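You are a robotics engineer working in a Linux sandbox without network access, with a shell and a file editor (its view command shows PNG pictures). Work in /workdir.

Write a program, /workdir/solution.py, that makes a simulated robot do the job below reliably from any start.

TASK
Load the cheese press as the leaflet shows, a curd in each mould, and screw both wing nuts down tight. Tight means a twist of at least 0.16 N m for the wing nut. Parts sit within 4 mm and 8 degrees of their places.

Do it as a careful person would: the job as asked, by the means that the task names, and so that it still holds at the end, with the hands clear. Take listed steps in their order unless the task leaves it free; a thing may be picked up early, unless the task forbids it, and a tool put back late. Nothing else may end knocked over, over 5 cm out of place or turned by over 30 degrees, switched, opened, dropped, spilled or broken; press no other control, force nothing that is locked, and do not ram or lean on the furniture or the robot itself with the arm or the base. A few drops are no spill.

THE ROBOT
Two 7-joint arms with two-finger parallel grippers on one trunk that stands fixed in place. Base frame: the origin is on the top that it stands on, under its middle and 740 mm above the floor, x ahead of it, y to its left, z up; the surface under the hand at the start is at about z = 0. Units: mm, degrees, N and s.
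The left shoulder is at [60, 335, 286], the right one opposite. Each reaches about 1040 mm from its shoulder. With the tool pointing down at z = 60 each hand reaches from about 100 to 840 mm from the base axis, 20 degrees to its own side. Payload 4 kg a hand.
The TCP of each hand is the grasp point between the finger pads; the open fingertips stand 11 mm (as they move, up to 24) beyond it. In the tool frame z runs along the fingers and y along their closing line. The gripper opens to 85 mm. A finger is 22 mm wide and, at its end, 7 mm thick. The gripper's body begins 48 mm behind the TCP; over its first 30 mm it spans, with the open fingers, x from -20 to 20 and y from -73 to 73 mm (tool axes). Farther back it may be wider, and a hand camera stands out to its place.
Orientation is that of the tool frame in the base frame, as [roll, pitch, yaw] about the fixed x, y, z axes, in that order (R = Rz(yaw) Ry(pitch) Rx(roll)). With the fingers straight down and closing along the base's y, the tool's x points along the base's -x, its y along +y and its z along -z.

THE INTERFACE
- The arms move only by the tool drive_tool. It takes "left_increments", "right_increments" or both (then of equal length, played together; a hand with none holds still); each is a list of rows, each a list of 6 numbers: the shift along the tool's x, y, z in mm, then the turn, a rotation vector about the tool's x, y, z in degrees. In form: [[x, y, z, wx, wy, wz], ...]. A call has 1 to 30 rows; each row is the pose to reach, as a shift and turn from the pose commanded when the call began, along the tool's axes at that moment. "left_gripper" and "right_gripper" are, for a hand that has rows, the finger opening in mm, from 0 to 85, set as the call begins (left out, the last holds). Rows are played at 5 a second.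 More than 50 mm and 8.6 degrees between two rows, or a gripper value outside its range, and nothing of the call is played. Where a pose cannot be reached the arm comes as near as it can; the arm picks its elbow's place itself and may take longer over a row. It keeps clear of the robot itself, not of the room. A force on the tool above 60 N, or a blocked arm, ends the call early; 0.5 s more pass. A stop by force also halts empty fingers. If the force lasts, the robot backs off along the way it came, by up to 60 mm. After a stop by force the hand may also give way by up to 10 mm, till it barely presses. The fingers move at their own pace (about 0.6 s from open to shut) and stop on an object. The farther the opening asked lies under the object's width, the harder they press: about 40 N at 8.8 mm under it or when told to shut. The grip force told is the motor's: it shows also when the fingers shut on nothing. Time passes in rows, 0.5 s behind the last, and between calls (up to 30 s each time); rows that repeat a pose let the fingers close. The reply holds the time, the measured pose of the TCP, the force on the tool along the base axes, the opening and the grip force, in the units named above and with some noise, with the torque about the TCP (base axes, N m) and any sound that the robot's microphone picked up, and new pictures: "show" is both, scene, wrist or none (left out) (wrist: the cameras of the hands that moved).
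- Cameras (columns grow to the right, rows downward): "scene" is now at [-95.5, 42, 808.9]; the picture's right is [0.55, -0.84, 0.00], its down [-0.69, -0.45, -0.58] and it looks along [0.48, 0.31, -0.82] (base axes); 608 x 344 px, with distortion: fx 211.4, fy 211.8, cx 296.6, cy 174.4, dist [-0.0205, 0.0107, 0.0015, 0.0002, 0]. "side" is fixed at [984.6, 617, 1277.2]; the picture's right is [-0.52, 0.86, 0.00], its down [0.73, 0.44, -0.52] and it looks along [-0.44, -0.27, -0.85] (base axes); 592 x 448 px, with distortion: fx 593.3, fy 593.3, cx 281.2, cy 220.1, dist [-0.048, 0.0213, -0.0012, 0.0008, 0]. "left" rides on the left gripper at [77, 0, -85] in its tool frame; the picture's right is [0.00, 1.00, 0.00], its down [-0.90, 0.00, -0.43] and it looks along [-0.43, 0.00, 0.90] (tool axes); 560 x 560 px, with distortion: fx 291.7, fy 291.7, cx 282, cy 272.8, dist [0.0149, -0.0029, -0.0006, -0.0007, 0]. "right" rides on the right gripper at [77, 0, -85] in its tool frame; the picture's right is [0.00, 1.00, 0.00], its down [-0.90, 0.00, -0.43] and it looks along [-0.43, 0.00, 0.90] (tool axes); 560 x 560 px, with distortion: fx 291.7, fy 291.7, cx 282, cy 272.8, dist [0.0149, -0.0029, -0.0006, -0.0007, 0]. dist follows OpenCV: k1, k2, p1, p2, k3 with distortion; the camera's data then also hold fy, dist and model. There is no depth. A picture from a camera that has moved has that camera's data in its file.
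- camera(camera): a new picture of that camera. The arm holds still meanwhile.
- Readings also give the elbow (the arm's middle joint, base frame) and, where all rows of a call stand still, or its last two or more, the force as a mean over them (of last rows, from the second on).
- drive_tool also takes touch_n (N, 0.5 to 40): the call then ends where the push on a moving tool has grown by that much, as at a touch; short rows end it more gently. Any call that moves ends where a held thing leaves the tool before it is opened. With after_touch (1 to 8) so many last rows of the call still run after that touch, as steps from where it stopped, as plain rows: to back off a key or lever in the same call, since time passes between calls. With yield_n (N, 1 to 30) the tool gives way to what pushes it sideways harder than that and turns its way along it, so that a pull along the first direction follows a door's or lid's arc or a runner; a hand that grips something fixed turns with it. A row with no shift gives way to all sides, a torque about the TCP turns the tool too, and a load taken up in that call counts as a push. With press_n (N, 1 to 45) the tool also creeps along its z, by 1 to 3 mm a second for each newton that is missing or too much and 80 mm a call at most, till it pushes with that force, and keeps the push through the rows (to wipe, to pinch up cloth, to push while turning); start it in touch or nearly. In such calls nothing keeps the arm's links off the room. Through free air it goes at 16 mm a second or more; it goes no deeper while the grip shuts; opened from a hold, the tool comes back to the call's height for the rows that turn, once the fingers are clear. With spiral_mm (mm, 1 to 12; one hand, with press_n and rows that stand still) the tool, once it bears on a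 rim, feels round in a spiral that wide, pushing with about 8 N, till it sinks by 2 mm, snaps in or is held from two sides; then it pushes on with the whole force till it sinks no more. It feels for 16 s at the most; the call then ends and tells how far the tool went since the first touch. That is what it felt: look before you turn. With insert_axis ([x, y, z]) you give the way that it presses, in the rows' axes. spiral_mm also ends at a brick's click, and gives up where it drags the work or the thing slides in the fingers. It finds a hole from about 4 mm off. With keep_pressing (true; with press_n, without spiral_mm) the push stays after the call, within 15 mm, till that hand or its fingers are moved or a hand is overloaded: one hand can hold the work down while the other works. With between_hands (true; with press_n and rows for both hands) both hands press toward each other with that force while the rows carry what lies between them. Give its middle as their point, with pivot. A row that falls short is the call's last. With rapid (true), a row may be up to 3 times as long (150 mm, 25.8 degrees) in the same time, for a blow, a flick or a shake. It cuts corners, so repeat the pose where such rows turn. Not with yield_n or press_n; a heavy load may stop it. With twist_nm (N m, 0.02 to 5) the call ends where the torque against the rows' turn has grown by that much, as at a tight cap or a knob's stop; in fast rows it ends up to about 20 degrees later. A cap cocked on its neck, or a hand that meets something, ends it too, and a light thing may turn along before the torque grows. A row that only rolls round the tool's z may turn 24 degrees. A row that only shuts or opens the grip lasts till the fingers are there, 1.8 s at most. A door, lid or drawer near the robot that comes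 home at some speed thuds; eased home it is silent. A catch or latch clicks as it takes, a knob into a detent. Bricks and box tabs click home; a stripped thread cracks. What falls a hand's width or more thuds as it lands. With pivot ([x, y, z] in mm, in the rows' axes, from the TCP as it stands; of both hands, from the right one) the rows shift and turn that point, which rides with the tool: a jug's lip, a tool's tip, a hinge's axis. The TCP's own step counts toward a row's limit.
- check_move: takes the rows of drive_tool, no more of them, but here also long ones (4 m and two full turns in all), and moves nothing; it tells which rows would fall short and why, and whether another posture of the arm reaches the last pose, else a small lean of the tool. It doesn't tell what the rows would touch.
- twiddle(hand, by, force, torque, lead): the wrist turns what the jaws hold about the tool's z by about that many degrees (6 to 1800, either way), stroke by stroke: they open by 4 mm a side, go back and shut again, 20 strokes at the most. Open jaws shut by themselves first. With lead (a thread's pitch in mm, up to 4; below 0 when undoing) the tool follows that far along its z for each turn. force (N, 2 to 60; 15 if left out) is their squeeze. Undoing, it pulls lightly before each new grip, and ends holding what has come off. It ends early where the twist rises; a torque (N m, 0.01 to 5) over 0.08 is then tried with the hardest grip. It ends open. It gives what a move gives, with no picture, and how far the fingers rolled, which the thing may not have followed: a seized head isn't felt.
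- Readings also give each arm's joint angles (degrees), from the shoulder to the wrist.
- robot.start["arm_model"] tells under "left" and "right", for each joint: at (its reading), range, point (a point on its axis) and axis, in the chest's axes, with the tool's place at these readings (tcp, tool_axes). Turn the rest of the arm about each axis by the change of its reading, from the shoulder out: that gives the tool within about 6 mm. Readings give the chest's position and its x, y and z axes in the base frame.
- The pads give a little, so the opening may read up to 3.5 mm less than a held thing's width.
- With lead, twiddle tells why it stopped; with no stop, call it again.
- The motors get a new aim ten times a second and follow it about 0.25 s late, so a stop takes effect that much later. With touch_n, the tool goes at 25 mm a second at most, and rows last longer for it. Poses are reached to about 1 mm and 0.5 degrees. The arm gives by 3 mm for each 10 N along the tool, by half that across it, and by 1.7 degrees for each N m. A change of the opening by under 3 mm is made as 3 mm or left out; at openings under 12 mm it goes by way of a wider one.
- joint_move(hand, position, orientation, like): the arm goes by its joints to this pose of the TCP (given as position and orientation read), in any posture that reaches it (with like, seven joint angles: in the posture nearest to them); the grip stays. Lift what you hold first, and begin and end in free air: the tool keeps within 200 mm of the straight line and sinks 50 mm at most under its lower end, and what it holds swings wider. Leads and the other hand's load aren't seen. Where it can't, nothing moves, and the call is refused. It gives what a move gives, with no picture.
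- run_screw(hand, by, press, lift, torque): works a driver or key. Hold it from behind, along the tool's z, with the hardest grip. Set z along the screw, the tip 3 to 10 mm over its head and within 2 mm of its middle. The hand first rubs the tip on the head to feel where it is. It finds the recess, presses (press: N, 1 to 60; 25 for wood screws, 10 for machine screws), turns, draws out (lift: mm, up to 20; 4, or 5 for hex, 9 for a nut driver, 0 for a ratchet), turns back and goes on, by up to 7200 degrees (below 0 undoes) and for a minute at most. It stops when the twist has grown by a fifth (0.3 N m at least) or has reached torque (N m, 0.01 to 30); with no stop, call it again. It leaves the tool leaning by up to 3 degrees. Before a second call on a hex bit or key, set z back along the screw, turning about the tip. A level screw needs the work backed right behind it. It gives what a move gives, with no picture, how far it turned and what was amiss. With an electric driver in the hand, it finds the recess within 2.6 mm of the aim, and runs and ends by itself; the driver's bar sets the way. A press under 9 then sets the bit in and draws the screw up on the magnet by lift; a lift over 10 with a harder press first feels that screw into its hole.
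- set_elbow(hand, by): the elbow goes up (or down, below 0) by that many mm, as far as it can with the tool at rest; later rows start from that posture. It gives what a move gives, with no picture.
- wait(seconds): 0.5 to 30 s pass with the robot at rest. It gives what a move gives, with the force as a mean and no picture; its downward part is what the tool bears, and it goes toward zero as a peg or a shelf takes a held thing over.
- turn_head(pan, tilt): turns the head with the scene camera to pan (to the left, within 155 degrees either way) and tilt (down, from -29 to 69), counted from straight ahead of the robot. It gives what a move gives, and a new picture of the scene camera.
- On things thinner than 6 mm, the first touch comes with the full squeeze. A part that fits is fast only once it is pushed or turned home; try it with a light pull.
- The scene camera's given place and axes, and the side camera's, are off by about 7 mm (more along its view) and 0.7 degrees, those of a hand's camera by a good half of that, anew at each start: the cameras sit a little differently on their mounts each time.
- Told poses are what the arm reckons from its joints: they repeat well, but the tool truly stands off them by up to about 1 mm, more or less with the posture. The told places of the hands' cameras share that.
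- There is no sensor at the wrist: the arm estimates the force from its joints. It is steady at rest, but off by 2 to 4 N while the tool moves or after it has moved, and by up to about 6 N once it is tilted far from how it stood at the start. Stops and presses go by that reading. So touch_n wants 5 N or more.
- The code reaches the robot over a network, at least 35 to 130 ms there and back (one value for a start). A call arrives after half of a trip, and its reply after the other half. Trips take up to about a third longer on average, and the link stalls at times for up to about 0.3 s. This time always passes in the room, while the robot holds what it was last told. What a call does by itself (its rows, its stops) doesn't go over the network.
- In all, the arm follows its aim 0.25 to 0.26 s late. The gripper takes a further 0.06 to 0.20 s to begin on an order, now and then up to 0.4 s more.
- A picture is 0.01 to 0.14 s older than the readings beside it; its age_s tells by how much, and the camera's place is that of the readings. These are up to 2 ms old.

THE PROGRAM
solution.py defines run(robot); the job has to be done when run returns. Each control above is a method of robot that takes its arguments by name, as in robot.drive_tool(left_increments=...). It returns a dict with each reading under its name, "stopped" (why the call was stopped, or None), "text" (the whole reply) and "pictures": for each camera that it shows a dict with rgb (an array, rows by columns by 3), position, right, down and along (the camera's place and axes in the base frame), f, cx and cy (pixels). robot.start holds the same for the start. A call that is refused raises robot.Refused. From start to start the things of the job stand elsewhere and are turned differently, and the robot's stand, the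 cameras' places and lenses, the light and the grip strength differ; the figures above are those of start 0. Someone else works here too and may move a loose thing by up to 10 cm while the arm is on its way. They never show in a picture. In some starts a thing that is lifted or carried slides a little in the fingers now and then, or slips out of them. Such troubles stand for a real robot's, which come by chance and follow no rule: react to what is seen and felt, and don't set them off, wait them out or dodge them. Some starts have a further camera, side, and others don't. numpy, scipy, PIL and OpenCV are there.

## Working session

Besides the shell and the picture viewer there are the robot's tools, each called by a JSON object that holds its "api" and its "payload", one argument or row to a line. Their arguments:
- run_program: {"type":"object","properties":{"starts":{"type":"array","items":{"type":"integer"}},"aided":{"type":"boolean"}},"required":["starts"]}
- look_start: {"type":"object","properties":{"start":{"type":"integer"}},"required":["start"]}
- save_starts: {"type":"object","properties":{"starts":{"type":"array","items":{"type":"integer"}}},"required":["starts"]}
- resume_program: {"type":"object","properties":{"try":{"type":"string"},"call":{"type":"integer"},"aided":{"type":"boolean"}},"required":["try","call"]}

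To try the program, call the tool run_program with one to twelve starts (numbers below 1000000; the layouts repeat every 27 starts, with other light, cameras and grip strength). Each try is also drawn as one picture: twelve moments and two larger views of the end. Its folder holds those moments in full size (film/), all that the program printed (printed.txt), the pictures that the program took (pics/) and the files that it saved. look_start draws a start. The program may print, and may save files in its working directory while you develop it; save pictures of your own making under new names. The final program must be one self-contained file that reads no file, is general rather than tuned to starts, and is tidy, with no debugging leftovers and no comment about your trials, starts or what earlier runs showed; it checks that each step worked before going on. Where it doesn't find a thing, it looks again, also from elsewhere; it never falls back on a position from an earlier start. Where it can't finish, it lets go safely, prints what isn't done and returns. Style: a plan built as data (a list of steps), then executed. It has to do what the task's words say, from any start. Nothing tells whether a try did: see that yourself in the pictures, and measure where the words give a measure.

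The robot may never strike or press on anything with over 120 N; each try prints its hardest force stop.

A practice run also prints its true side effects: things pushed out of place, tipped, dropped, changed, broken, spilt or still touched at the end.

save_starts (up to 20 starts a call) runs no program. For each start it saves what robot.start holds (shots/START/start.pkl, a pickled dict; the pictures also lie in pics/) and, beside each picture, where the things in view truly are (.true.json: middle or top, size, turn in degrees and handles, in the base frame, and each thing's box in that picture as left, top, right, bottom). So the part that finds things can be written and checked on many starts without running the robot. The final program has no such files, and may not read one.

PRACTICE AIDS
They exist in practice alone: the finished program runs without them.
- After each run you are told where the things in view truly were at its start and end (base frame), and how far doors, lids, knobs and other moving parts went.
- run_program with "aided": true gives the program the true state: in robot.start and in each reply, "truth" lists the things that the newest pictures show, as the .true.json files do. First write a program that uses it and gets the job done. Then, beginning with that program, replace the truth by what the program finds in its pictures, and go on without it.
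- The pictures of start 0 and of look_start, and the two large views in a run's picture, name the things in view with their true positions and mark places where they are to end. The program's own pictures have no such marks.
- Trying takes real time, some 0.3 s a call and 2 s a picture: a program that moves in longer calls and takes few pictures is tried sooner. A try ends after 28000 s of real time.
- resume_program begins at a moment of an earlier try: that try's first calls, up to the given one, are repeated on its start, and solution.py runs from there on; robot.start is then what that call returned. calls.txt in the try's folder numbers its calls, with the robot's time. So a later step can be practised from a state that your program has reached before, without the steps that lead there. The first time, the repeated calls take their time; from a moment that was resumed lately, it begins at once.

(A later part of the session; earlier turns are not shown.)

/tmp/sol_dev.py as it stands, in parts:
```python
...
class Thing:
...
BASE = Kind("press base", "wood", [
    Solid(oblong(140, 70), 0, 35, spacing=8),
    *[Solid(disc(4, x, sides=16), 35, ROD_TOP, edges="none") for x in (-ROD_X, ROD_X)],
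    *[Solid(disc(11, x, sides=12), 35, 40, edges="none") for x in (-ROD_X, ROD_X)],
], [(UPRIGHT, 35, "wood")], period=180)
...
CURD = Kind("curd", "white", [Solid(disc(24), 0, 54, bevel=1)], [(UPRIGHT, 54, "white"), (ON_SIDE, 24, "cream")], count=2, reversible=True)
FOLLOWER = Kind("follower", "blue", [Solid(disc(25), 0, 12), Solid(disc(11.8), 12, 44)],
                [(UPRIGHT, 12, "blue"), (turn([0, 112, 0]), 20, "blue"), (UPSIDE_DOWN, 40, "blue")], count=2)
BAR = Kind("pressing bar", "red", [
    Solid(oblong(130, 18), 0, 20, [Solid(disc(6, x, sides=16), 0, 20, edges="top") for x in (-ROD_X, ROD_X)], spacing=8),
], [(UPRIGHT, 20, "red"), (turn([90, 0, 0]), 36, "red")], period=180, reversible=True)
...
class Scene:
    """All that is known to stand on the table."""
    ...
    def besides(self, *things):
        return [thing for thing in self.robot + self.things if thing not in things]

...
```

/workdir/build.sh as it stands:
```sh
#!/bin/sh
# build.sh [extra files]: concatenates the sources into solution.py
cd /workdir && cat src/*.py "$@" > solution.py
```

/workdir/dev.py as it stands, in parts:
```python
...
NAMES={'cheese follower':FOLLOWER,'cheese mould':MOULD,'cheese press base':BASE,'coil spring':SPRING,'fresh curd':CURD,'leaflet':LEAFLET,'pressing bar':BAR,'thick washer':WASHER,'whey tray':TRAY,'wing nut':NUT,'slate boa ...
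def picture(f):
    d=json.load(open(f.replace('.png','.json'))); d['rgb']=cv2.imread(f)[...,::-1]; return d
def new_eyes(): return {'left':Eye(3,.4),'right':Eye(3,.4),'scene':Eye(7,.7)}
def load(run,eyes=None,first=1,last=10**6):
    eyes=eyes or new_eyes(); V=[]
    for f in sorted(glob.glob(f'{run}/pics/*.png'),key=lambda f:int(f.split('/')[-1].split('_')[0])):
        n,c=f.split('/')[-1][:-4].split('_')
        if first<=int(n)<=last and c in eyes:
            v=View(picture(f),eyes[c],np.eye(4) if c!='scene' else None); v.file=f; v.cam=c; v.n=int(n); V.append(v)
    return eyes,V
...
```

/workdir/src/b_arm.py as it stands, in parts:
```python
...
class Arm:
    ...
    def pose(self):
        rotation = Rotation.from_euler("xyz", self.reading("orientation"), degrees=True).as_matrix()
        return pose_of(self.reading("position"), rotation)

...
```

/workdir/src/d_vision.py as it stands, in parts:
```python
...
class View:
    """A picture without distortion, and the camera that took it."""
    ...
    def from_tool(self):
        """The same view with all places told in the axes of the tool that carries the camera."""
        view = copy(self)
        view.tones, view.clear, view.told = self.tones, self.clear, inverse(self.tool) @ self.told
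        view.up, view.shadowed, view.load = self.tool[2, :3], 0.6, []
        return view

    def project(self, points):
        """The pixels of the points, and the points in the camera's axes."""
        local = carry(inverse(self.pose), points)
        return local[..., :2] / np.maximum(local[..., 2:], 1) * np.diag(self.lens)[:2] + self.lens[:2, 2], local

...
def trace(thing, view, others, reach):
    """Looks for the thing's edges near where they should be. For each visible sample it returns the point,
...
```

{"api": "run_program", "payload": {
  "starts": [0,2,10],
  "aided": true
}}

```text
start 0: the program ran to its end; ended at 1567 s after 1317 calls; force stops 0; side effects: none; picture: runs/020_start0/film.png
truly, at the start (base frame, mm): cheese press base middle [289.0, 248.0, 109.0], turned -82.0 degrees; whey tray middle [184.0, 608.0, 10.0], turned 105.0 degrees; pressing bar middle [280.0, -46.0, 10.0], turned -79.0 degrees; cheese mould middle [161.0, 226.0, 35.0], turned -164.0 degrees; fresh curd middle [296.0, 631.0, 27.0], turned -3.0 degrees; cheese follower middle [558.0, 432.0, 22.0], turned -135.0 degrees; coil spring middle [374.0, 78.0, 20.0], turned 10.0 degrees; thick washer middle [429.0, 92.0, 4.0], turned 111.0 degrees; cheese mould middle [371.0, 733.0, 35.0], turned 138.0 degrees; fresh curd middle [581.0, 591.0, 27.0], turned -85.0 degrees; cheese follower middle [447.0, 259.0, 22.0], turned 43.0 degrees; coil spring middle [381.0, 343.0, 20.0], turned -25.0 degrees; thick washer middle [120.0, 140.0, 4.0], turned 52.0 degrees; wing nut middle [108.0, 36.0, 10.0], turned -127.0 degrees; wing nut middle [374.0, -210.0, 10.0], turned 133.0 degrees; slate board middle [408.0, 560.0, 4.0], turned -81.0 degrees
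truly, at the end (base frame, mm): cheese press base middle [289.0, 248.0, 109.0], turned -82.0 degrees; whey tray middle [289.0, 246.0, 49.0], turned 98.0 degrees; pressing bar middle [280.0, -46.0, 10.0], turned -79.0 degrees; cheese mould middle [152.0, -152.0, 35.0], turned -135.0 degrees; fresh curd middle [296.0, 631.0, 27.0], turned -3.0 degrees; cheese follower middle [558.0, 432.0, 22.0], turned -135.0 degrees; coil spring middle [374.0, 78.0, 20.0], turned 10.0 degrees; thick washer middle [429.0, 92.0, 4.0], turned 111.0 degrees; cheese mould middle [371.0, 733.0, 35.0], turned 138.0 degrees; fresh curd middle [581.0, 591.0, 27.0], turned -85.0 degrees; cheese follower middle [447.0, 259.0, 22.0], turned 43.0 degrees; coil spring middle [381.0, 343.0, 20.0], turned -25.0 degrees; thick washer middle [120.0, 140.0, 4.0], turned 52.0 degrees; wing nut middle [108.0, 36.0, 10.0], turned -127.0 degrees; wing nut middle [374.0, -210.0, 10.0], turned 133.0 degrees; slate board middle [408.0, 560.0, 4.0], turned -81.0 degrees
first mould: it would not go in
first mould: it would not go in
first mould: it would not go in
first mould: it would not go in
first mould: it would not go in
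first mould: the left arm fell short by 7 mm
first mould: it would not go in
first mould: it would not go in
first mould: it would not go in
first mould: it would not go in
first mould: it would not go in
first mould: it would not go in
first mould: it would not go in
first mould: it would not go in
Stopped: the first mould could not be fitted. Not done: first mould, second mould, first curd, second curd, first follower, second follower, bar, first spring, second spring, first washer, second washer, first wing nut, second wing nut.

start 2: the program ran to its end; ended at 1450 s after 901 calls; force stops 0; side effects: none; picture: runs/020_start2/film.png
truly, at the start (base frame, mm): cheese press base middle [344.0, -106.0, 109.0], turned -179.0 degrees; whey tray middle [213.0, 117.0, 10.0], turned -154.0 degrees; pressing bar middle [263.0, -373.0, 10.0], turned -87.0 degrees; cheese mould middle [213.0, 496.0, 35.0], turned 67.0 degrees; fresh curd middle [524.0, 427.0, 27.0], turned -5.0 degrees; cheese follower middle [166.0, 281.0, 22.0], turned 78.0 degrees; coil spring middle [305.0, -250.0, 20.0], turned -173.0 degrees; thick washer middle [442.0, -278.0, 4.0], turned 115.0 degrees; cheese mould middle [669.0, 225.0, 35.0], turned -88.0 degrees; fresh curd middle [330.0, 381.0, 27.0], turned 73.0 degrees; cheese follower middle [285.0, 285.0, 22.0], turned -157.0 degrees; coil spring middle [405.0, -503.0, 20.0], turned -106.0 degrees; thick washer middle [325.0, -459.0, 4.0], turned 104.0 degrees; wing nut middle [466.0, -209.0, 10.0], turned -6.0 degrees; wing nut middle [464.0, -359.0, 10.0], turned 120.0 degrees; leaflet middle [646.0, -322.0, 133.0], turned -85.0 degrees
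truly, at the end (base frame, mm): cheese press base middle [344.0, -110.0, 109.0], turned 178.0 degrees; whey tray middle [344.0, -111.0, 45.0], turned 178.0 degrees; pressing bar middle [344.0, -110.0, 151.0], turned -2.0 degrees; cheese mould middle [385.0, -112.0, 74.0], turned -119.0 degrees; fresh curd middle [305.0, -109.0, 70.0], turned -84.0 degrees; cheese follower middle [385.0, -112.0, 119.0], turned 47.0 degrees; coil spring middle [232.0, -107.0, 181.0], turned 173.0 degrees; thick washer middle [232.0, -106.0, 205.0], turned 100.0 degrees; cheese mould middle [305.0, -110.0, 74.0], turned -144.0 degrees; fresh curd middle [384.0, -112.0, 70.0], turned 3.0 degrees; cheese follower middle [305.0, -110.0, 119.0], turned 169.0 degrees; coil spring middle [456.0, -115.0, 181.0], turned -34.0 degrees; thick washer middle [455.0, -114.0, 205.0], turned 171.0 degrees; wing nut middle [232.0, -107.0, 221.0], turned 1.0 degrees; wing nut middle [455.0, -114.0, 221.0], turned 22.0 degrees; peg board middle [374.0, -327.0, 12.0], turned -86.0 degrees
first spring: it would not go in
looking for the spring
first spring: it was not where it had been
The press is loaded and both wing nuts are tight.

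start 10: the program ran to its end; ended at 1260 s after 844 calls; force stops 0; side effects: none; picture: runs/020_start10/film.png
truly, at the start (base frame, mm): cheese press base middle [326.0, -154.0, 109.0], turned -76.0 degrees; whey tray middle [161.0, 142.0, 10.0], turned 33.0 degrees; pressing bar middle [224.0, -598.0, 10.0], turned 69.0 degrees; cheese mould middle [381.0, 167.0, 35.0], turned -79.0 degrees; fresh curd middle [598.0, 146.0, 27.0], turned 0.0 degrees; cheese follower middle [352.0, 78.0, 22.0], turned -63.0 degrees; coil spring middle [503.0, -24.0, 20.0], turned 134.0 degrees; thick washer middle [182.0, -329.0, 4.0], turned 13.0 degrees; cheese mould middle [111.0, -111.0, 35.0], turned -20.0 degrees; fresh curd middle [482.0, -111.0, 27.0], turned -167.0 degrees; cheese follower middle [616.0, -21.0, 22.0], turned -74.0 degrees; coil spring middle [386.0, -538.0, 28.0], turned 140.0 degrees; thick washer middle [453.0, -359.0, 4.0], turned 151.0 degrees; wing nut middle [447.0, -575.0, 10.0], turned 79.0 degrees; wing nut middle [384.0, -657.0, 10.0], turned 58.0 degrees; slate board middle [475.0, 108.0, 4.0], turned -89.0 degrees
truly, at the end (base frame, mm): cheese press base middle [331.0, -150.0, 109.0], turned -81.0 degrees; whey tray middle [331.0, -150.0, 45.0], turned 99.0 degrees; pressing bar middle [330.0, -150.0, 151.0], turned 99.0 degrees; cheese mould middle [337.0, -189.0, 74.0], turned -112.0 degrees; fresh curd middle [325.0, -111.0, 70.0], turned -44.0 degrees; cheese follower middle [337.0, -189.0, 119.0], turned -95.0 degrees; coil spring middle [337.0, -245.0, 181.0], turned 101.0 degrees; thick washer middle [314.0, -40.0, 205.0], turned 31.0 degrees; cheese mould middle [325.0, -111.0, 74.0], turned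 -116.0 degrees; fresh curd middle [336.0, -190.0, 70.0], turned 175.0 degrees; cheese follower middle [325.0, -112.0, 119.0], turned -106.0 degrees; coil spring middle [313.0, -39.0, 181.0], turned -129.0 degrees; thick washer middle [348.0, -261.0, 203.0], turned 168.0 degrees; wing nut middle [314.0, -40.0, 221.0], turned -66.0 degrees; wing nut middle [348.0, -261.0, 221.0], turned -108.0 degrees; peg board middle [358.0, -456.0, 12.0], turned -81.0 degrees
bar: the fingers met something on their way down
looking for the pressing bar
bar: it was not where it had been
The press is loaded and both wing nuts are tight.
```

```bash
cd /workdir && head -34 runs/020_start0/log.txt | cut -c1-210
```

```text
[2 p0 11s]   swing left
[4 p0 18s]   swing right
[6 p1 21s]   swing left
[46 p20 82s] survey 18 [] [array([-2.3, -0.4,  1.5]), array([ 0.6, -0.7,  5.5]), array([ 2.9,  0.4, -2.4])]
[46 p20 82s] ===== tray
[46 p20 82s] plan left [184.7 607.1  10. ] tilt 0 hl [-75.3   0. ] final hl [-82.4   0. ] 3.45
[47 p20 105s]   swing right
[51 p21 110s]  refine whey tray 0.91 [-0.7  0.1 -0. ] tilt 0.00 err [-0.  -0.8 -0. ] ttilt 0 dyaw -0.1
[53 p22 111s]  refine whey tray 0.70 [ 0.   0.4 -0. ] tilt 0.00 err [-0.  -0.3 -0. ] ttilt 0 dyaw -0.2
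[56 p22 115s]  lower 0.00 F [-0.3, 1.1, 1.2]
[61 p22 120s]  picked w 2.80 F 35.30 strain 4.06
[64 p23 127s]  hold 0.60 d [ 0.1 -0.1  1.6] rot [-0.3  0.3 -0.1] w 2.80 err [ 0.8 -0.3 -1.2] ttilt 0 dyaw -0.2
[64 p23 127s]  press base 0.63 d [ 1.1 -1.6] err [ 0.5 -1.6  0. ] ttilt 0 dyaw -0.7
[66 p24 132s]  hold 0.47 d [-0.4  0.3 -0.2] rot [0.1 0.1 0.3] w 2.80 err [ 0.6 -0.5 -1.3] ttilt 1 dyaw -0.4
[66 p24 132s]  press base 0.72 d [-0.9 -0.2] err [-0.3 -1.8  0. ] ttilt 0 dyaw -0.3
[73 p24 139s]  lower 5.24 F [0.6, 1.9, 4.7]
[76 p25 141s]  hold 0.54 d [ 0.1  0.  -0.3] rot [-0.1  0.1 -0.1] w 2.80 err [ 0.  -0.7 -0.8] ttilt 1 dyaw -0.3
[76 p25 141s]  press base 0.70 d [0.  0.1] err [-0.3 -1.7  0. ] ttilt 0 dyaw -0.3
[83 p25 147s]  lower 6.86 F [-0.3, 2.3, 0.5]
[86 p26 150s]  hold 0.47 d [0.2 0.2 0.3] rot [-0.   0.5  0.2] w 2.80 err [-0.6 -0.9 -1. ] ttilt 1 dyaw -0.4
[86 p26 150s]  press base 0.71 d [-0.3 -0.5] err [-0.6 -2.2  0. ] ttilt 0 dyaw -0.3
[93 p26 156s]  lower 0.00 F [-1.9, 1.7, 4.1]
[96 p27 160s]  verify 0.52 [ 1.1 -1.4 -0. ] err [-0.5  0.5 -6. ] ttilt 5 dyaw -0.0
[96 p27 160s] PRINT tray: done
[96 p27 160s] ===== first mould
[96 p27 160s] plan right [160.8 225.3  35. ] tilt 0 hl [ -0.1 -12. ] final hl [ 23.8 -12. ] 0.56
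[98 p27 171s]   swing left
[103 p28 182s]  refine mould 0.91 [-0.3 -0.3 -0. ] tilt 0.00 err [-0.5 -1.  -0. ] ttilt 0
[105 p29 183s]  refine mould 0.92 [-0.5  0.   0. ] tilt 0.00 err [-1.  -0.9  0. ] ttilt 0
[107 p29 187s]  lower 0.00 F [-0.2, -1.3, 0.9]
[112 p29 192s]  picked w 56.00 F 19.80 strain 10.10
[115 p30 196s]  hold 0.77 d [-0.2  0.3 -1.2] rot [ 0.2 -0.1 -0. ] w 56.00 err [-0.6 -0.6 -0. ] ttilt 0
[115 p30 196s]  press base 0.00 d [-0.7  2.7] err [-1.2  0.6  0. ] ttilt 0 dyaw -0.5 tray 0.42 d [-2.   2.3] err [-2.4  2.7 -6. ] ttilt 5 dyaw -1.3
[117 p31 197s]  hold 0.77 d [-0.   0.2  0.1] rot [0. 0. 0.] w 56.00 err [-0.5 -0.4  0.3] ttilt 0
```

```bash
cd /workdir && grep -v -e ' roll ' -e 'refine' runs/020_start2/log.txt | cut -c1-170 | sed 's/ttilt/t/g' | head -120
```

```text
[2 p0 7s]   swing left
[4 p0 15s]   swing right
[55 p25 93s] survey 18 [] [array([ 2.1, -2.6,  9.5]), array([-0.2, -2.2, -0.8]), array([-4.8,  0.8,  2.2])]
[55 p25 93s] ===== tray
[55 p25 93s] plan right [213.4 117.1  10. ] tilt 0 hl [26.  0.] final hl [ 0.9 -0. ] 0.65
[67 p27 133s]  lower 0.00 F [1.0, -1.7, -0.6]
[72 p27 138s]  picked w 2.90 F 27.70 strain 23.00
[75 p28 142s]  hold 0.54 d [-0.1  0.1  0.7] rot [-0.   0.7  0. ] w 2.90 err [ 0.5 -0.8 -0.1] t 0 dyaw 0.1
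[75 p28 142s]  press base 0.72 d [ 0.  -0.4] err [ 0.3 -1.   0. ] t 0 dyaw -0.1
[77 p29 144s]  hold 0.57 d [ 0.1  0.3 -0.2] rot [ 0.3  0.2 -0.2] w 2.90 err [ 0.4 -0.5  0.1] t 1 dyaw 0.3
[77 p29 144s]  press base 0.72 d [ 0.6 -0.2] err [ 0.9 -1.2  0. ] t 0 dyaw -0.1
[81 p29 148s]  lower 0.00 F [-2.1, 0.0, 1.6]
[84 p30 152s]  verify 0.73 [-0.1  0.1 -0. ] err [-0.2 -0.1 -0. ] t 0 dyaw -0.4
[84 p30 152s] PRINT tray: done
[84 p30 152s] ===== first mould
[84 p30 152s] plan left [669.  224.7  35. ] tilt 0 hl [-80.6   0. ] final hl [-132.6   -0. ] 0.62
[96 p32 174s]  lower 0.00 F [-0.6, 0.6, 0.3]
[101 p32 179s]  picked w 57.10 F 18.70 strain 24.10
[104 p33 185s]  hold 0.68 d [ 0.4  0.1 -0.1] rot [ 0.  -0.2 -0. ] w 57.10 err [-0.4 -0.4  0.4] t 0
[104 p33 185s]  press base 0.00 d [-1.   0.3] err [-0.1 -0.9  0. ] t 0 dyaw -0.1 tray 0.89 d [-0.8 -0. ] err [-1.  -0.1 -0. ] t 0 dyaw -0.3
[106 p34 187s]  hold 0.69 d [-0.  -0.1  0. ] rot [-0.1  0.1 -0. ] w 57.10 err [-0.2  0.1  0.4] t 0
[106 p34 187s]  press base 0.00 d [ 0.3 -0. ] err [ 0.2 -0.9  0. ] t 0 dyaw -0.2 tray 0.87 d [ 0.3 -0.2] err [-0.7 -0.3 -0. ] t 0 dyaw -0.4
[110 p34 191s]  lower 0.00 F [0.0, 1.0, 1.4]
[113 p35 194s]  verify 0.68 [-0.1 -0.1  0. ] err [-0.8  0.2 -0. ] t 0
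[113 p35 194s] PRINT first mould: done
[113 p35 194s] ===== second mould
[113 p35 194s] plan left [214.2 496.4  35. ] tilt 0 hl [ 43.4 -12. ] final hl [-138.5  -12. ] 1.22
[125 p37 215s]  lower 0.00 F [0.6, 0.4, 1.7]
[127 p37 217s]  picked w 57.70 F 18.70 strain 3.20
[130 p38 226s]  hold 0.79 d [-0.3  0.3 -0.4] rot [ 0.3 -0.1 -0. ] w 57.70 err [-0.9 -0.2  0.6] t 0
[130 p38 226s]  press base 0.00 d [-1.8 -0. ] err [-1.6 -1.   0. ] t 0 dyaw -0.1 tray 0.77 d [-1.  -0.4] err [-1.7 -0.7 -0. ] t 0 dyaw -0.0
[132 p39 228s]  hold 0.75 d [-0.4 -0.1  0.2] rot [ 0. -0.  0.] w 57.70 err [-0.9  0.4  0.5] t 0
[132 p39 228s]  press base 0.00 d [0.1 0.2] err [-1.4 -0.8  0. ] t 0 dyaw -0.1 tray 0.70 d [0. 0.] err [-1.7 -0.7 -0. ] t 0 dyaw 0.1
[137 p39 233s]  lower 0.00 F [2.1, -0.1, 2.3]
[140 p40 237s]  verify 0.78 [-0.2  0.1  0. ] err [ 0.1  0.1 -0. ] t 0
[140 p40 237s] PRINT second mould: done
[140 p40 237s] ===== first curd
[140 p40 237s] plan left [524.7 426.6  27. ] tilt 0 hl [32.5  0. ] final hl [-42.3   0. ] 0.73
[152 p42 259s]  lower 0.00 F [0.9, 0.7, 1.0]
[157 p42 264s]  picked w 42.90 F 2.90 strain 8.80
[161 p43 272s]  hold 0.42 d [0.6 0.6 0.5] rot [-0.8  0.5  0. ] w 42.90 err [-0.7 -1.3  0.5] t 1
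[161 p43 272s]  press base 0.00 d [ 0.5 -0.5] err [-0.9 -1.2  0. ] t 0 dyaw -0.1 first mould 0.65 d [ 1.7 -0.3] err [-0.7 -0.1 -0. ] t 0
[163 p44 274s]  hold 0.31 d [-0.5  0.1  0.2] rot [ 0.1 -0.   0. ] w 42.90 err [-1.  -0.4  0.2] t 1
[163 p44 274s]  press base 0.00 d [-0.1  0.1] err [-1.  -1.2  0. ] t 0 dyaw -0.1 first mould 0.61 d [-0.3  0.1] err [-1. -0. -0.] t 0
[168 p44 280s]  lower 0.00 F [1.5, -0.4, -0.5]
[171 p45 283s]  verify 0.46 [-0.3  0.5 -0. ] err [-1.3 -0.5 -0. ] t 0
[171 p45 283s] PRINT first curd: done
[171 p45 283s] ===== second curd
[171 p45 283s] plan left [330.8 381.   27. ] tilt 0 hl [ 37.2 -12. ] final hl [-30.8 -12. ] 0.83
[183 p47 304s]  lower 0.00 F [0.8, -0.6, 1.1]
[188 p47 309s]  picked w 42.90 F 3.10 strain 9.50
[191 p48 316s]  hold 0.40 d [-0.4  0.2  1.6] rot [ 0.2  0.1 -0.1] w 42.90 err [-2.1  0.4 -0.7] t 0
[191 p48 316s]  press base 0.00 d [ 0.8 -0.3] err [-0.2 -1.5  0. ] t 0 dyaw -0.1 second mould 0.67 d [-0.3 -0.1] err [ 0.2 -0.4 -0. ] t 0
[193 p49 317s]  hold 0.36 d [-0.3  0.5  0.2] rot [ 0.9 -0.  -0.2] w 42.90 err [-1.8  0.  -1.1] t 1
[193 p49 317s]  press base 0.00 d [0.2 0.3] err [ 0.  -1.2  0. ] t 0 dyaw -0.1 second mould 0.70 d [0.2 0.2] err [ 0.4 -0.2 -0. ] t 0
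[198 p49 324s]  lower 0.00 F [1.8, -0.1, -0.2]
[201 p50 327s]  verify 0.57 [ 0.9 -0.8 -0. ] err [ 0.2 -1.  -0. ] t 0
[201 p50 327s] PRINT second curd: done
[201 p50 327s] ===== first follower
[201 p50 327s] plan right [285.2 284.5  22. ] tilt 0 hl [31.3  0. ] final hl [1.8 0. ] 0.49
[213 p52 354s]  lower 0.00 F [0.7, -1.4, 0.3]
[215 p52 357s]  picked w 23.50 F 26.90 strain 16.50
[218 p53 362s]  hold 0.65 d [-1.2  0.4  1.2] rot [ 0.1 -0.3  0. ] w 23.50 err [-1.4 -0.5 -1.3] t 0
[218 p53 362s]  press base 0.00 d [0.5 0.5] err [ 0.5 -0.7  0. ] t 0 dyaw -0.1 first mould 0.59 d [ 0.3 -0.2] err [ 0.3 -0.2 -0. ] t 0
[220 p54 364s]  hold 0.67 d [ 0.7  0.1 -0.4] rot [-0.3  0.5  0. ] w 23.50 err [-1.  -1.  -0.6] t 0
[220 p54 364s]  press base 0.00 d [ 0.2 -0.1] err [ 0.7 -0.7  0. ] t 0 dyaw -0.1 first mould 0.49 d [0.5 0.2] err [ 0.8  0.  -0. ] t 0
[225 p54 369s]  lower 0.00 F [-0.3, -1.1, 1.7]
[228 p55 372s]  verify 0.80 [-0.4  0.1 -0. ] err [-0.6  0.1 -0. ] t 0
[228 p55 372s] PRINT first follower: done
[228 p55 372s] ===== second follower
[228 p55 372s] plan right [166.3 280.3  22. ] tilt 0 hl [ -6.8 -12. ] final hl [-34. -12.] 0.97
[236 p57 383s]  lower 0.00 F [-1.0, 0.3, 1.1]
[239 p57 387s]  picked w 24.10 F 26.20 strain 15.90
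[242 p58 393s]  hold 0.66 d [-2.7  0.   1.4] rot [ 0.   0.1 -0. ] w 24.10 err [-1.4  0.8 -1.5] t 0
[242 p58 393s]  press base 0.00 d [-0.  -0.1] err [ 0.7 -0.9  0. ] t 0 dyaw -0.1 second mould 0.63 d [ 0.9 -0.5] err [-0.  -0.3 -0. ] t 0
[244 p59 395s]  hold 0.67 d [ 0.9  0.3 -0.4] rot [-0.   0.3  0. ] w 24.10 err [-1.9  0.9 -0.5] t 0
[244 p59 395s]  press base 0.00 d [-0.4 -0.2] err [ 0.3 -1.1  0. ] t 0 dyaw -0.1 second mould 0.65 d [-0.2 -0.4] err [-0.2 -0.6 -0. ] t 0
[247 p59 398s]  lower 0.00 F [0.0, -0.7, 0.6]
[250 p60 401s]  verify 0.77 [ 0.6  0.6 -0. ] err [-0.6  0.  -0. ] t 0
[250 p60 401s] PRINT second follower: done
[250 p60 401s] ===== bar
[250 p60 401s] plan left [ 263.1 -373.    10. ] tilt 0 hl [-86.6  12. ] final hl [ 0.9 12. ] 0.67
[262 p62 427s]  lower 0.00 F [0.6, 0.1, 1.5]
[264 p62 429s]  picked w 36.00 F 30.30 strain 32.91
[267 p63 435s]  hold 0.80 d [-2.6  0.2 -0.4] rot [ 0.1 -0.1  0.1] w 36.00 err [-2.6 -1.  -0.2] t 0 dyaw -0.4
[267 p63 435s]  press base 0.85 d [-0.9  0.3] err [-0.6 -0.8  0. ] t 0 dyaw -0.1
[269 p64 436s]  hold 0.81 d [ 0.4 -0.1 -0.1] rot [-0.1 -0.1  0. ] w 36.00 err [-2.1 -0.7 -0.2] t 0 dyaw -0.0
[269 p64 436s]  press base 0.86 d [0.2 0.1] err [-0.5 -0.7  0. ] t 0 dyaw -0.1
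[274 p64 444s]   stop stopped in row 15 (left hand): the force on the tool changed by as muc z [188.7, 348.8]
[275 p64 445s]   stop stopped in row 2 (left hand): the force on the tool changed by as much z [188.7, 348.8]
[275 p64 445s]  lower 19.27 F [0.6, 0.6, 0.8]
[278 p65 448s]  hold 0.80 d [-0.6  0.1  0.4] rot [ 0.  -0.1  0. ] w 36.00 err [-2.6 -0.1 -0.6] t 1 dyaw -0.1
[278 p65 448s]  press base 0.86 d [-0.5 -0.2] err [-1.  -0.9  0. ] t 0 dyaw -0.1
[283 p65 456s]  lower 0.00 F [0.3, -0.4, 1.1]
[286 p66 460s]  verify 0.88 [2. 0. 0.] err [ 0.1 -0.8 -0. ] t 0 dyaw -0.0
[286 p66 460s] PRINT bar: done
[286 p66 460s] ===== first spring
[286 p66 460s] plan left [ 306.  -249.4   20. ] tilt 0 hl [66.3  0. ] final hl [65.8  0. ] 0.20
[297 p68 472s]  lower 0.00 F [-0.4, 1.9, 0.3]
[302 p68 478s]  picked w 17.70 F 26.20 strain 6.20
[305 p69 482s]  hold 0.57 d [-6.2 -0.2  7.5] rot [ 0.4 -3.3  0. ] w 17.70 err [-2.7 -6.5 -7.6] t 1
[305 p69 482s]  press base 0.87 d [0.1 0.8] err [-0.9 -0.1  0. ] t 0 dyaw -0.1
[307 p70 484s]  hold 0.73 d [-1.8 -0.   2.5] rot [0.5 0.9 0. ] w 17.70 err [ -3.4  -7.6 -10.7] t 3
[307 p70 484s]  press base 0.87 d [-0.1  0.2] err [-1.   0.1  0. ] t 0 dyaw -0.1
[312 p70 489s]   stop stopped in row 6 (left hand): the force on the tool changed by as much z [260.6, 348.8]
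[313 p70 491s]   stop stopped in row 3 (left hand): the force on the tool changed by as much z [260.6, 348.8]
[313 p70 491s]  lower 44.25 F [0.4, -0.5, 2.3]
[316 p71 493s]  hold 0.75 d [ 0.2  0.4 -1.1] rot [ 0.4 -0.7  0. ] w 17.70 err [ -2.7  -7.3 -10.1] t 2
[316 p71 493s]  press base 0.89 d [ 0.5 -1.1] err [-0.4 -1.   0. ] t 0 dyaw -0.0
[321 p71 498s]   stop stopped in row 6 (left hand): the force on the tool changed by as much z [260.5, 348.8]
[322 p71 500s]   stop stopped in row 3 (left hand): the force on the tool changed by as much z [260.5, 348.8]
[322 p71 500s]  lower 45.24 F [-0.5, 0.0, 0.9]
[325 p72 502s]  hold 0.72 d [-0.3 -0.2  1. ] rot [0.1 0.3 0. ] w 17.70 err [ -3.7  -8.  -10.8] t 2
[325 p72 502s]  press base 0.89 d [-0.3  0.2] err [-0.7 -0.8  0. ] t 0 dyaw 0.0
[330 p72 508s]   stop stopped in row 6 (left hand): the force on the tool changed by as much z [260.2, 348.8]
[331 p72 509s]   stop stopped in row 2 (left hand): the force on the tool changed by as much z [260.2, 348.8]
[331 p72 509s]  lower 43.97 F [0.6, -0.2, 1.1]
[334 p73 511s]  hold 0.69 d [ 0.1  0.2 -0. ] rot [ 0.3 -0.1  0. ] w 17.70 err [ -3.3  -7.8 -11.1] t 1
[334 p73 511s]  press base 0.89 d [ 0.1 -0.1] err [-0.6 -0.9  0. ] t 0 dyaw -0.0
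[339 p73 517s]   stop stopped in row 6 (left hand): the force on the tool changed by as much z [260.4, 348.8]
```

```bash
cd /workdir
awk '/second wing nut/{f=1} f' runs/020_start2/log.txt | grep -v -e 'refine' -e 'press base' | cut -c1-125 | sed 's/ttilt/t/g' | tail -n 42; grep -c . runs/020_start10/log.txt; grep -e thread -e 'rest ' -e search -e PRINT runs/020_start10/log.txt | grep -v done | cut -c1-170; tail -n1 runs/020_start*/log.txt
```

```text
[802 p130 1240s]  hold 0.66 d [ 0.6  0.1 -1.6] rot [ 0.4 -0.5  0.2] w 18.80 err [-0.1  0.2  1.1] t 0 dyaw -0.7
[804 p131 1242s]  hold 0.64 d [-0.4  0.   0.2] rot [ 0.   0.  -0.1] w 18.80 err [0.2 0.2 0.3] t 1 dyaw -0.5
[808 p131 1246s]   stop stopped in row 4 (left hand): the force on the tool changed by as much z [241.5, 349.8]
[809 p131 1247s]   stop stopped in row 2 (left hand): the force on the tool changed by as much z [241.5, 349.8]
[809 p131 1247s]  lower 4.44 F [-0.1, 0.6, 1.1]
[812 p131 1257s]   rest [ 455.3 -104.8  240.4] [-2.2, 1.1, 1.1]
[813 p131 1259s]   rest [ 455.3 -104.8  240.4] [-2.3, 0.3, -3.8]
[814 p131 1260s]  thread True [ 455.3 -104.8  240.4] [-2.6, 1.1, 0.3]
[817 p132 1263s]  verify 0.66 [-1.1 -0.   0. ] err [-1.2 -0.4  1. ] t 0 dyaw -1.6
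[822 p132 1274s]  roll 86.14 Tz -0.11 w 25.50 q7 61.30 [1.6, -0.1, 1.1]
[828 p132 1286s]  roll 208.00 Tz -0.22 w 25.50 q7 42.60 [-0.3, -0.9, 0.7]
[834 p132 1300s]  roll 208.00 Tz 0.03 w 24.90 q7 41.80 [1.2, 0.5, 1.0]
[840 p132 1312s]  roll 208.00 Tz -0.19 w 25.20 q7 42.90 [1.0, 0.7, 0.6]
[846 p132 1324s]  roll 208.00 Tz -0.09 w 25.20 q7 41.90 [0.7, 0.6, 1.0]
[852 p132 1336s]  roll 208.00 Tz -0.22 w 25.20 q7 42.70 [0.1, 1.3, 0.2]
[858 p132 1350s]  roll 208.00 Tz -0.17 w 25.50 q7 84.00 [1.9, 2.3, 0.6]
[864 p132 1365s]  roll 208.00 Tz -0.14 w 25.50 q7 85.40 [2.4, 0.8, 0.8]
[870 p132 1381s]  roll 208.00 Tz -0.13 w 24.90 q7 87.80 [3.3, 1.7, -0.3]
[875 p132 1392s]   stop stopped in row 14 (left hand): the torque grew by the amount asked; th z [239.9, 349.8]
[875 p132 1392s]  roll 208.00 Tz -0.11 w 24.90 q7 -7.80 [0.4, 0.3, 0.2]
[876 p132 1394s]   rest [ 455.8 -104.6  239.6] [0.3, -1.0, 0.1]
[876 p132 1394s]  roll 2.50 Tz -0.17 w 26.10 q7 -5.80 [0.3, -1.0, 0.1]
[877 p132 1396s]   rest [ 455.7 -104.7  239.6] [-0.6, -0.5, 0.2]
[877 p132 1396s]  roll 2.50 Tz -0.07 w 24.90 q7 -3.30 [-0.6, -0.5, 0.2]
[878 p132 1397s]   rest [ 455.6 -104.7  239.9] [-1.2, 0.1, 1.0]
[878 p132 1397s]  roll 2.50 Tz 0.02 w 25.50 q7 -1.00 [-1.2, 0.1, 1.0]
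[879 p132 1399s]   rest [ 455.8 -104.6  239.7] [-0.7, 0.7, 2.5]
[879 p132 1399s]  roll 2.50 Tz -0.13 w 33.60 q7 1.10 [-0.7, 0.7, 2.5]
[880 p132 1401s]   rest [ 455.8 -104.6  239.8] [-0.8, -0.8, 2.1]
[880 p132 1401s]  roll 2.50 Tz 0.83 w 27.30 q7 1.90 [-0.8, -0.8, 2.1]
[881 p132 1402s]   stop stopped in row 3 (left hand): the held thing left the tool; the comman z [239.5, 349.8]
[883 p132 1405s] PRINT second wing nut: done
[886 p132 1419s]   swing left
[892 p132 1432s]  roll 10.00 Tz -0.15 w 62.10 q7 -64.50 [0.6, 0.0, 2.6]
[894 p132 1434s]   stop stopped in row 3 (left hand): the torque grew by the amount asked; the z [242.1, 349.8]
[894 p132 1434s]  roll 123.97 Tz -0.02 w 28.10 q7 -43.10 [4.5, 1.7, 0.7]
[895 p132 1436s]   rest [ 237.2 -107.4  242.1] [5.9, 1.8, 1.0]
[895 p132 1436s]  roll 2.50 Tz 0.37 w 28.70 q7 -41.30 [5.9, 1.8, 1.0]
[896 p132 1437s]   rest [ 237.5 -107.7  242.1] [4.7, 0.6, 1.2]
[896 p132 1437s]  roll 2.50 Tz 0.46 w 29.30 q7 -39.40 [4.7, 0.6, 1.2]
[901 p132 1450s] PRINT The press is loaded and both wing nuts are tight.
[901 p132 1450s] END cpu 55.88
395
[296 p63 425s] PRINT bar: the fingers met something on their way down
[301 p64 434s] PRINT looking for the pressing bar
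[315 p67 457s]  search pressing bar 3 160 (array([ 230.7, -652.6,   10. ]), 1, np.float64(0.86), 0.78, 'err [ 0.7 -0.6  0. ] ttilt 0 dyaw 0.5')
[315 p67 457s] PRINT bar: it was not where it had been
[606 p112 816s]   rest [ 352.8 -262.8  240.9] [-0.1, 2.0, 1.6]
[607 p112 817s]   rest [ 352.9 -262.8  240.9] [1.7, 2.4, -5.5]
[608 p112 818s]  thread True [ 352.9 -262.8  240.9] [0.0, 1.9, 1.3]
[660 p113 920s]   rest [ 352.  -262.8  240.6] [1.0, 0.5, -0.7]
[661 p113 922s]   rest [ 352.  -262.8  240.5] [1.0, -0.4, -0.9]
[662 p113 923s]   rest [ 352.  -262.8  240.5] [1.0, -0.5, 0.2]
[663 p113 924s]   rest [ 352.  -262.7  240.5] [0.7, -0.8, -0.2]
[664 p113 926s]   rest [ 352.  -262.7  240.5] [1.1, -1.2, 0.9]
[665 p113 927s]   rest [ 352.  -262.7  240.5] [1.7, -0.3, 0.3]
[666 p113 928s]   rest [ 352.  -262.7  240.5] [1.0, -0.8, -0.3]
[667 p113 930s]   rest [ 352.  -262.5  240.4] [0.4, -0.3, -0.6]
[668 p113 931s]   rest [ 352.  -262.5  240.4] [1.7, -0.7, 0.6]
[669 p113 933s]   rest [ 352.  -262.4  240.4] [1.7, -1.0, 0.1]
[670 p113 934s]   rest [ 352.1 -262.4  240.4] [1.3, -0.5, -0.4]
[671 p113 935s]   rest [ 352.1 -262.4  240.4] [1.2, -1.5, -0.4]
[683 p113 960s]   rest [ 349.9 -261.2  239.9] [-3.8, 3.5, 1.4]
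[762 p123 1096s]   rest [305.1 -42.2 240.8] [-0.4, -0.2, 1.8]
[763 p123 1098s]   rest [305.1 -42.2 240.8] [0.4, 1.0, -4.7]
[764 p123 1099s]  thread True [305.1 -42.2 240.8] [-0.5, -0.3, 1.7]
[838 p124 1249s]   rest [ 348.  -260.1  241.9] [0.7, -1.4, 0.1]
[839 p124 1250s]   rest [ 348.  -260.1  242.1] [1.2, -2.0, 0.7]
[844 p124 1260s] PRINT The press is loaded and both wing nuts are tight.
==> runs/020_start0/log.txt <==
[1317 p185 1567s] END cpu 62.45

==> runs/020_start10/log.txt <==
[844 p124 1260s] END cpu 51.43

==> runs/020_start2/log.txt <==
[901 p132 1450s] END cpu 55.88
```

```bash
cd /workdir && cat > st.py <<'E'
from dev import *
import pickle
KINDS={k.name:k for k in NAMES.values()}
class Run:
    def __init__(s,run):
        s.run='runs/'+run if '/' not in run else run
        s.S=pickle.load(open(s.run+'/states.pkl','rb'))
        s.files=[f for f in sorted(glob.glob(s.run+'/pics/*.png'),key=lambda f:int(f.split('/')[-1].split('_')[0])) if not f.split('/')[-1].startswith('000')]
        s.eyes=new_eyes(); s.by={x['pic']:x for x in s.S}
        n=[x['pic'] for x in s.S if x['by'][0]=='round_of_views'][:26:2]
        for p in n: s.view(p)
    def view(s,pic):
        x=s.by[pic]; f=s.files[pic-1]; assert x['side'] in f,(f,x['side'])
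        eye=s.eyes[x['side']]; eye.mount=x['mount'].copy(); v=View(picture(f),eye,x['tool']); v.x=x
        if x['held']: v.load=[Thing(KINDS[x['held'][0]],x['tool']@x['held'][1])]
        return v
    def scene(s,pic):
        sc=Scene([np.array([60,335,286.]),np.array([60,-335,286.])])
        for k,p,n in s.by[pic]['things']:
            t=Thing(KINDS[k],p.copy()); sc.things.append(t)
            if n: sc.placed[n]=t
        return sc
    def true(s,pic,thing):
        c=[t for t in s.by[pic]['truth'] if NAMES[t['name']] is thing.kind]
        return min(c,key=lambda t:np.linalg.norm(thing.middle-t['centre'])) if c else None
def overlay(v,things,others,centre,half,size=560,reach=3):
    uv,l=v.project(centre); sc=size/(2*half)
    im=cv2.resize(v.rgb[...,::-1].copy(),None,fx=sc,fy=sc,interpolation=cv2.INTER_CUBIC)
    for t in things:
        tr=trace(t,v,[o for o in [*things,*others] if o is not t],reach)
        if tr is None: continue
        for (u,w),o,s in zip(v.project(tr[0])[0],tr[2],tr[3]):
            c=(128,128,128) if s<.3 else (0,255,0) if abs(o)<.7 else (0,0,255) if o>0 else (255,0,0)
            cv2.circle(im,(int(((u+.5)*sc-.5)*8),int(((w+.5)*sc-.5)*8)),10,c,-1,shift=3)
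    return cv2.getRectSubPix(im,(size,size),tuple(map(float,(uv+.5)*sc-.5)))
E
python - <<'E'
from st import *
r=Run('020_start0'); ims=[]
b0=r.scene(23).placed['base']
for p in (24,27):
    v=r.view(p); sc=r.scene(p); b=Thing(BASE,b0.pose)
    ims.append(overlay(v,[b],sc.besides(sc.placed['base']),v.pose[:3,3]+200*v.pose[:3,2],280,700))
cv2.imwrite('v/a.png',np.hstack(ims))
E
```

```text
(no output)
```

View /workdir/v/a.png

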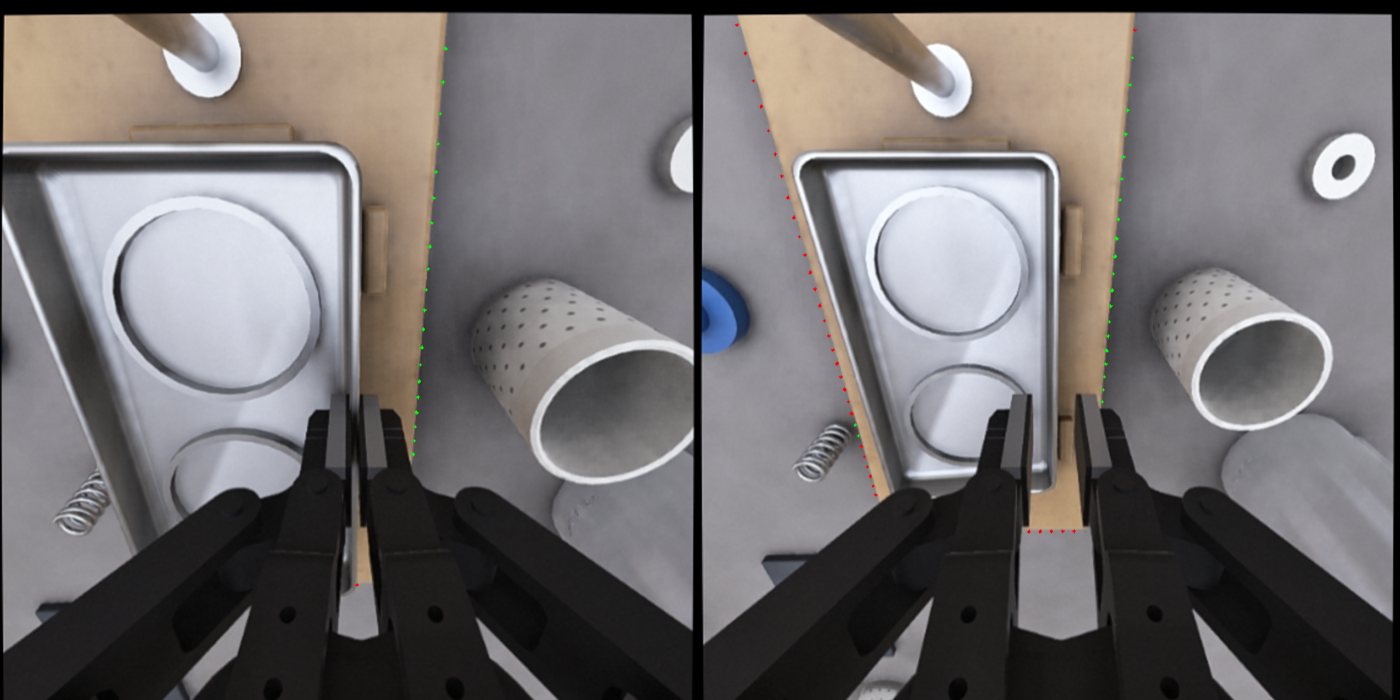

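```bash
cd /workdir && awk '/===== bar/{f=1} f{print; n++} n>10{exit}' runs/020_start10/log.txt | cut -c1-150; python - <<'E'
from st import *
r=Run('020_start2'); ims=[]
for p in (48,58,63,69,[x['pic'] for x in r.S if x['held'] and x['held'][0]=='washer'][0],130):
    v=r.view(p); sc=r.scene(p); c=v.from_tool(); k=v.load[0].kind; th=Thing(k,v.x['held'][1])
    ims.append(overlay(c,[th],[],np.array([0,0,30.]),{BAR:270,CURD:110,FOLLOWER:110}.get(k,70),450))
cv2.imwrite('v/a.png',np.vstack([np.hstack(ims[:3]),np.hstack(ims[3:])]))
E
```

```text
[280 p61 399s] ===== bar
[280 p61 399s] plan right [ 225.  -598.9   10. ] tilt 0 hl [-110.4  -12. ] final hl [-75.7 -12. ] 0.89
[283 p61 411s]   swing left
[287 p62 415s]  refine pressing bar 0.83 [-0.7  1.   0. ] tilt 0.00 err [ 0.2  0.1 -0. ] ttilt 0 dyaw 0.5
[289 p63 417s]  refine pressing bar 0.84 [-0.1  0.   0. ] tilt 0.00 err [ 0.1  0.2 -0. ] ttilt 0 dyaw 0.4
[294 p63 422s]   stop stopped in row 4 (right hand): the force on the tool changed by as muc z [350.2, 42.3]
[295 p63 423s]   stop stopped in row 2 (right hand): the force on the tool changed by as muc z [350.2, 42.3]
[295 p63 423s]  lower 14.77 F [0.9, -0.3, 1.5]
[296 p63 425s] PRINT bar: the fingers met something on their way down
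[296 p63 425s] ===== bar
[296 p63 425s] plan right [ 224.2 -597.9   10. ] tilt 0 hl [-110.5  -12. ] final hl [-75.7 -12. ] 1.11
```

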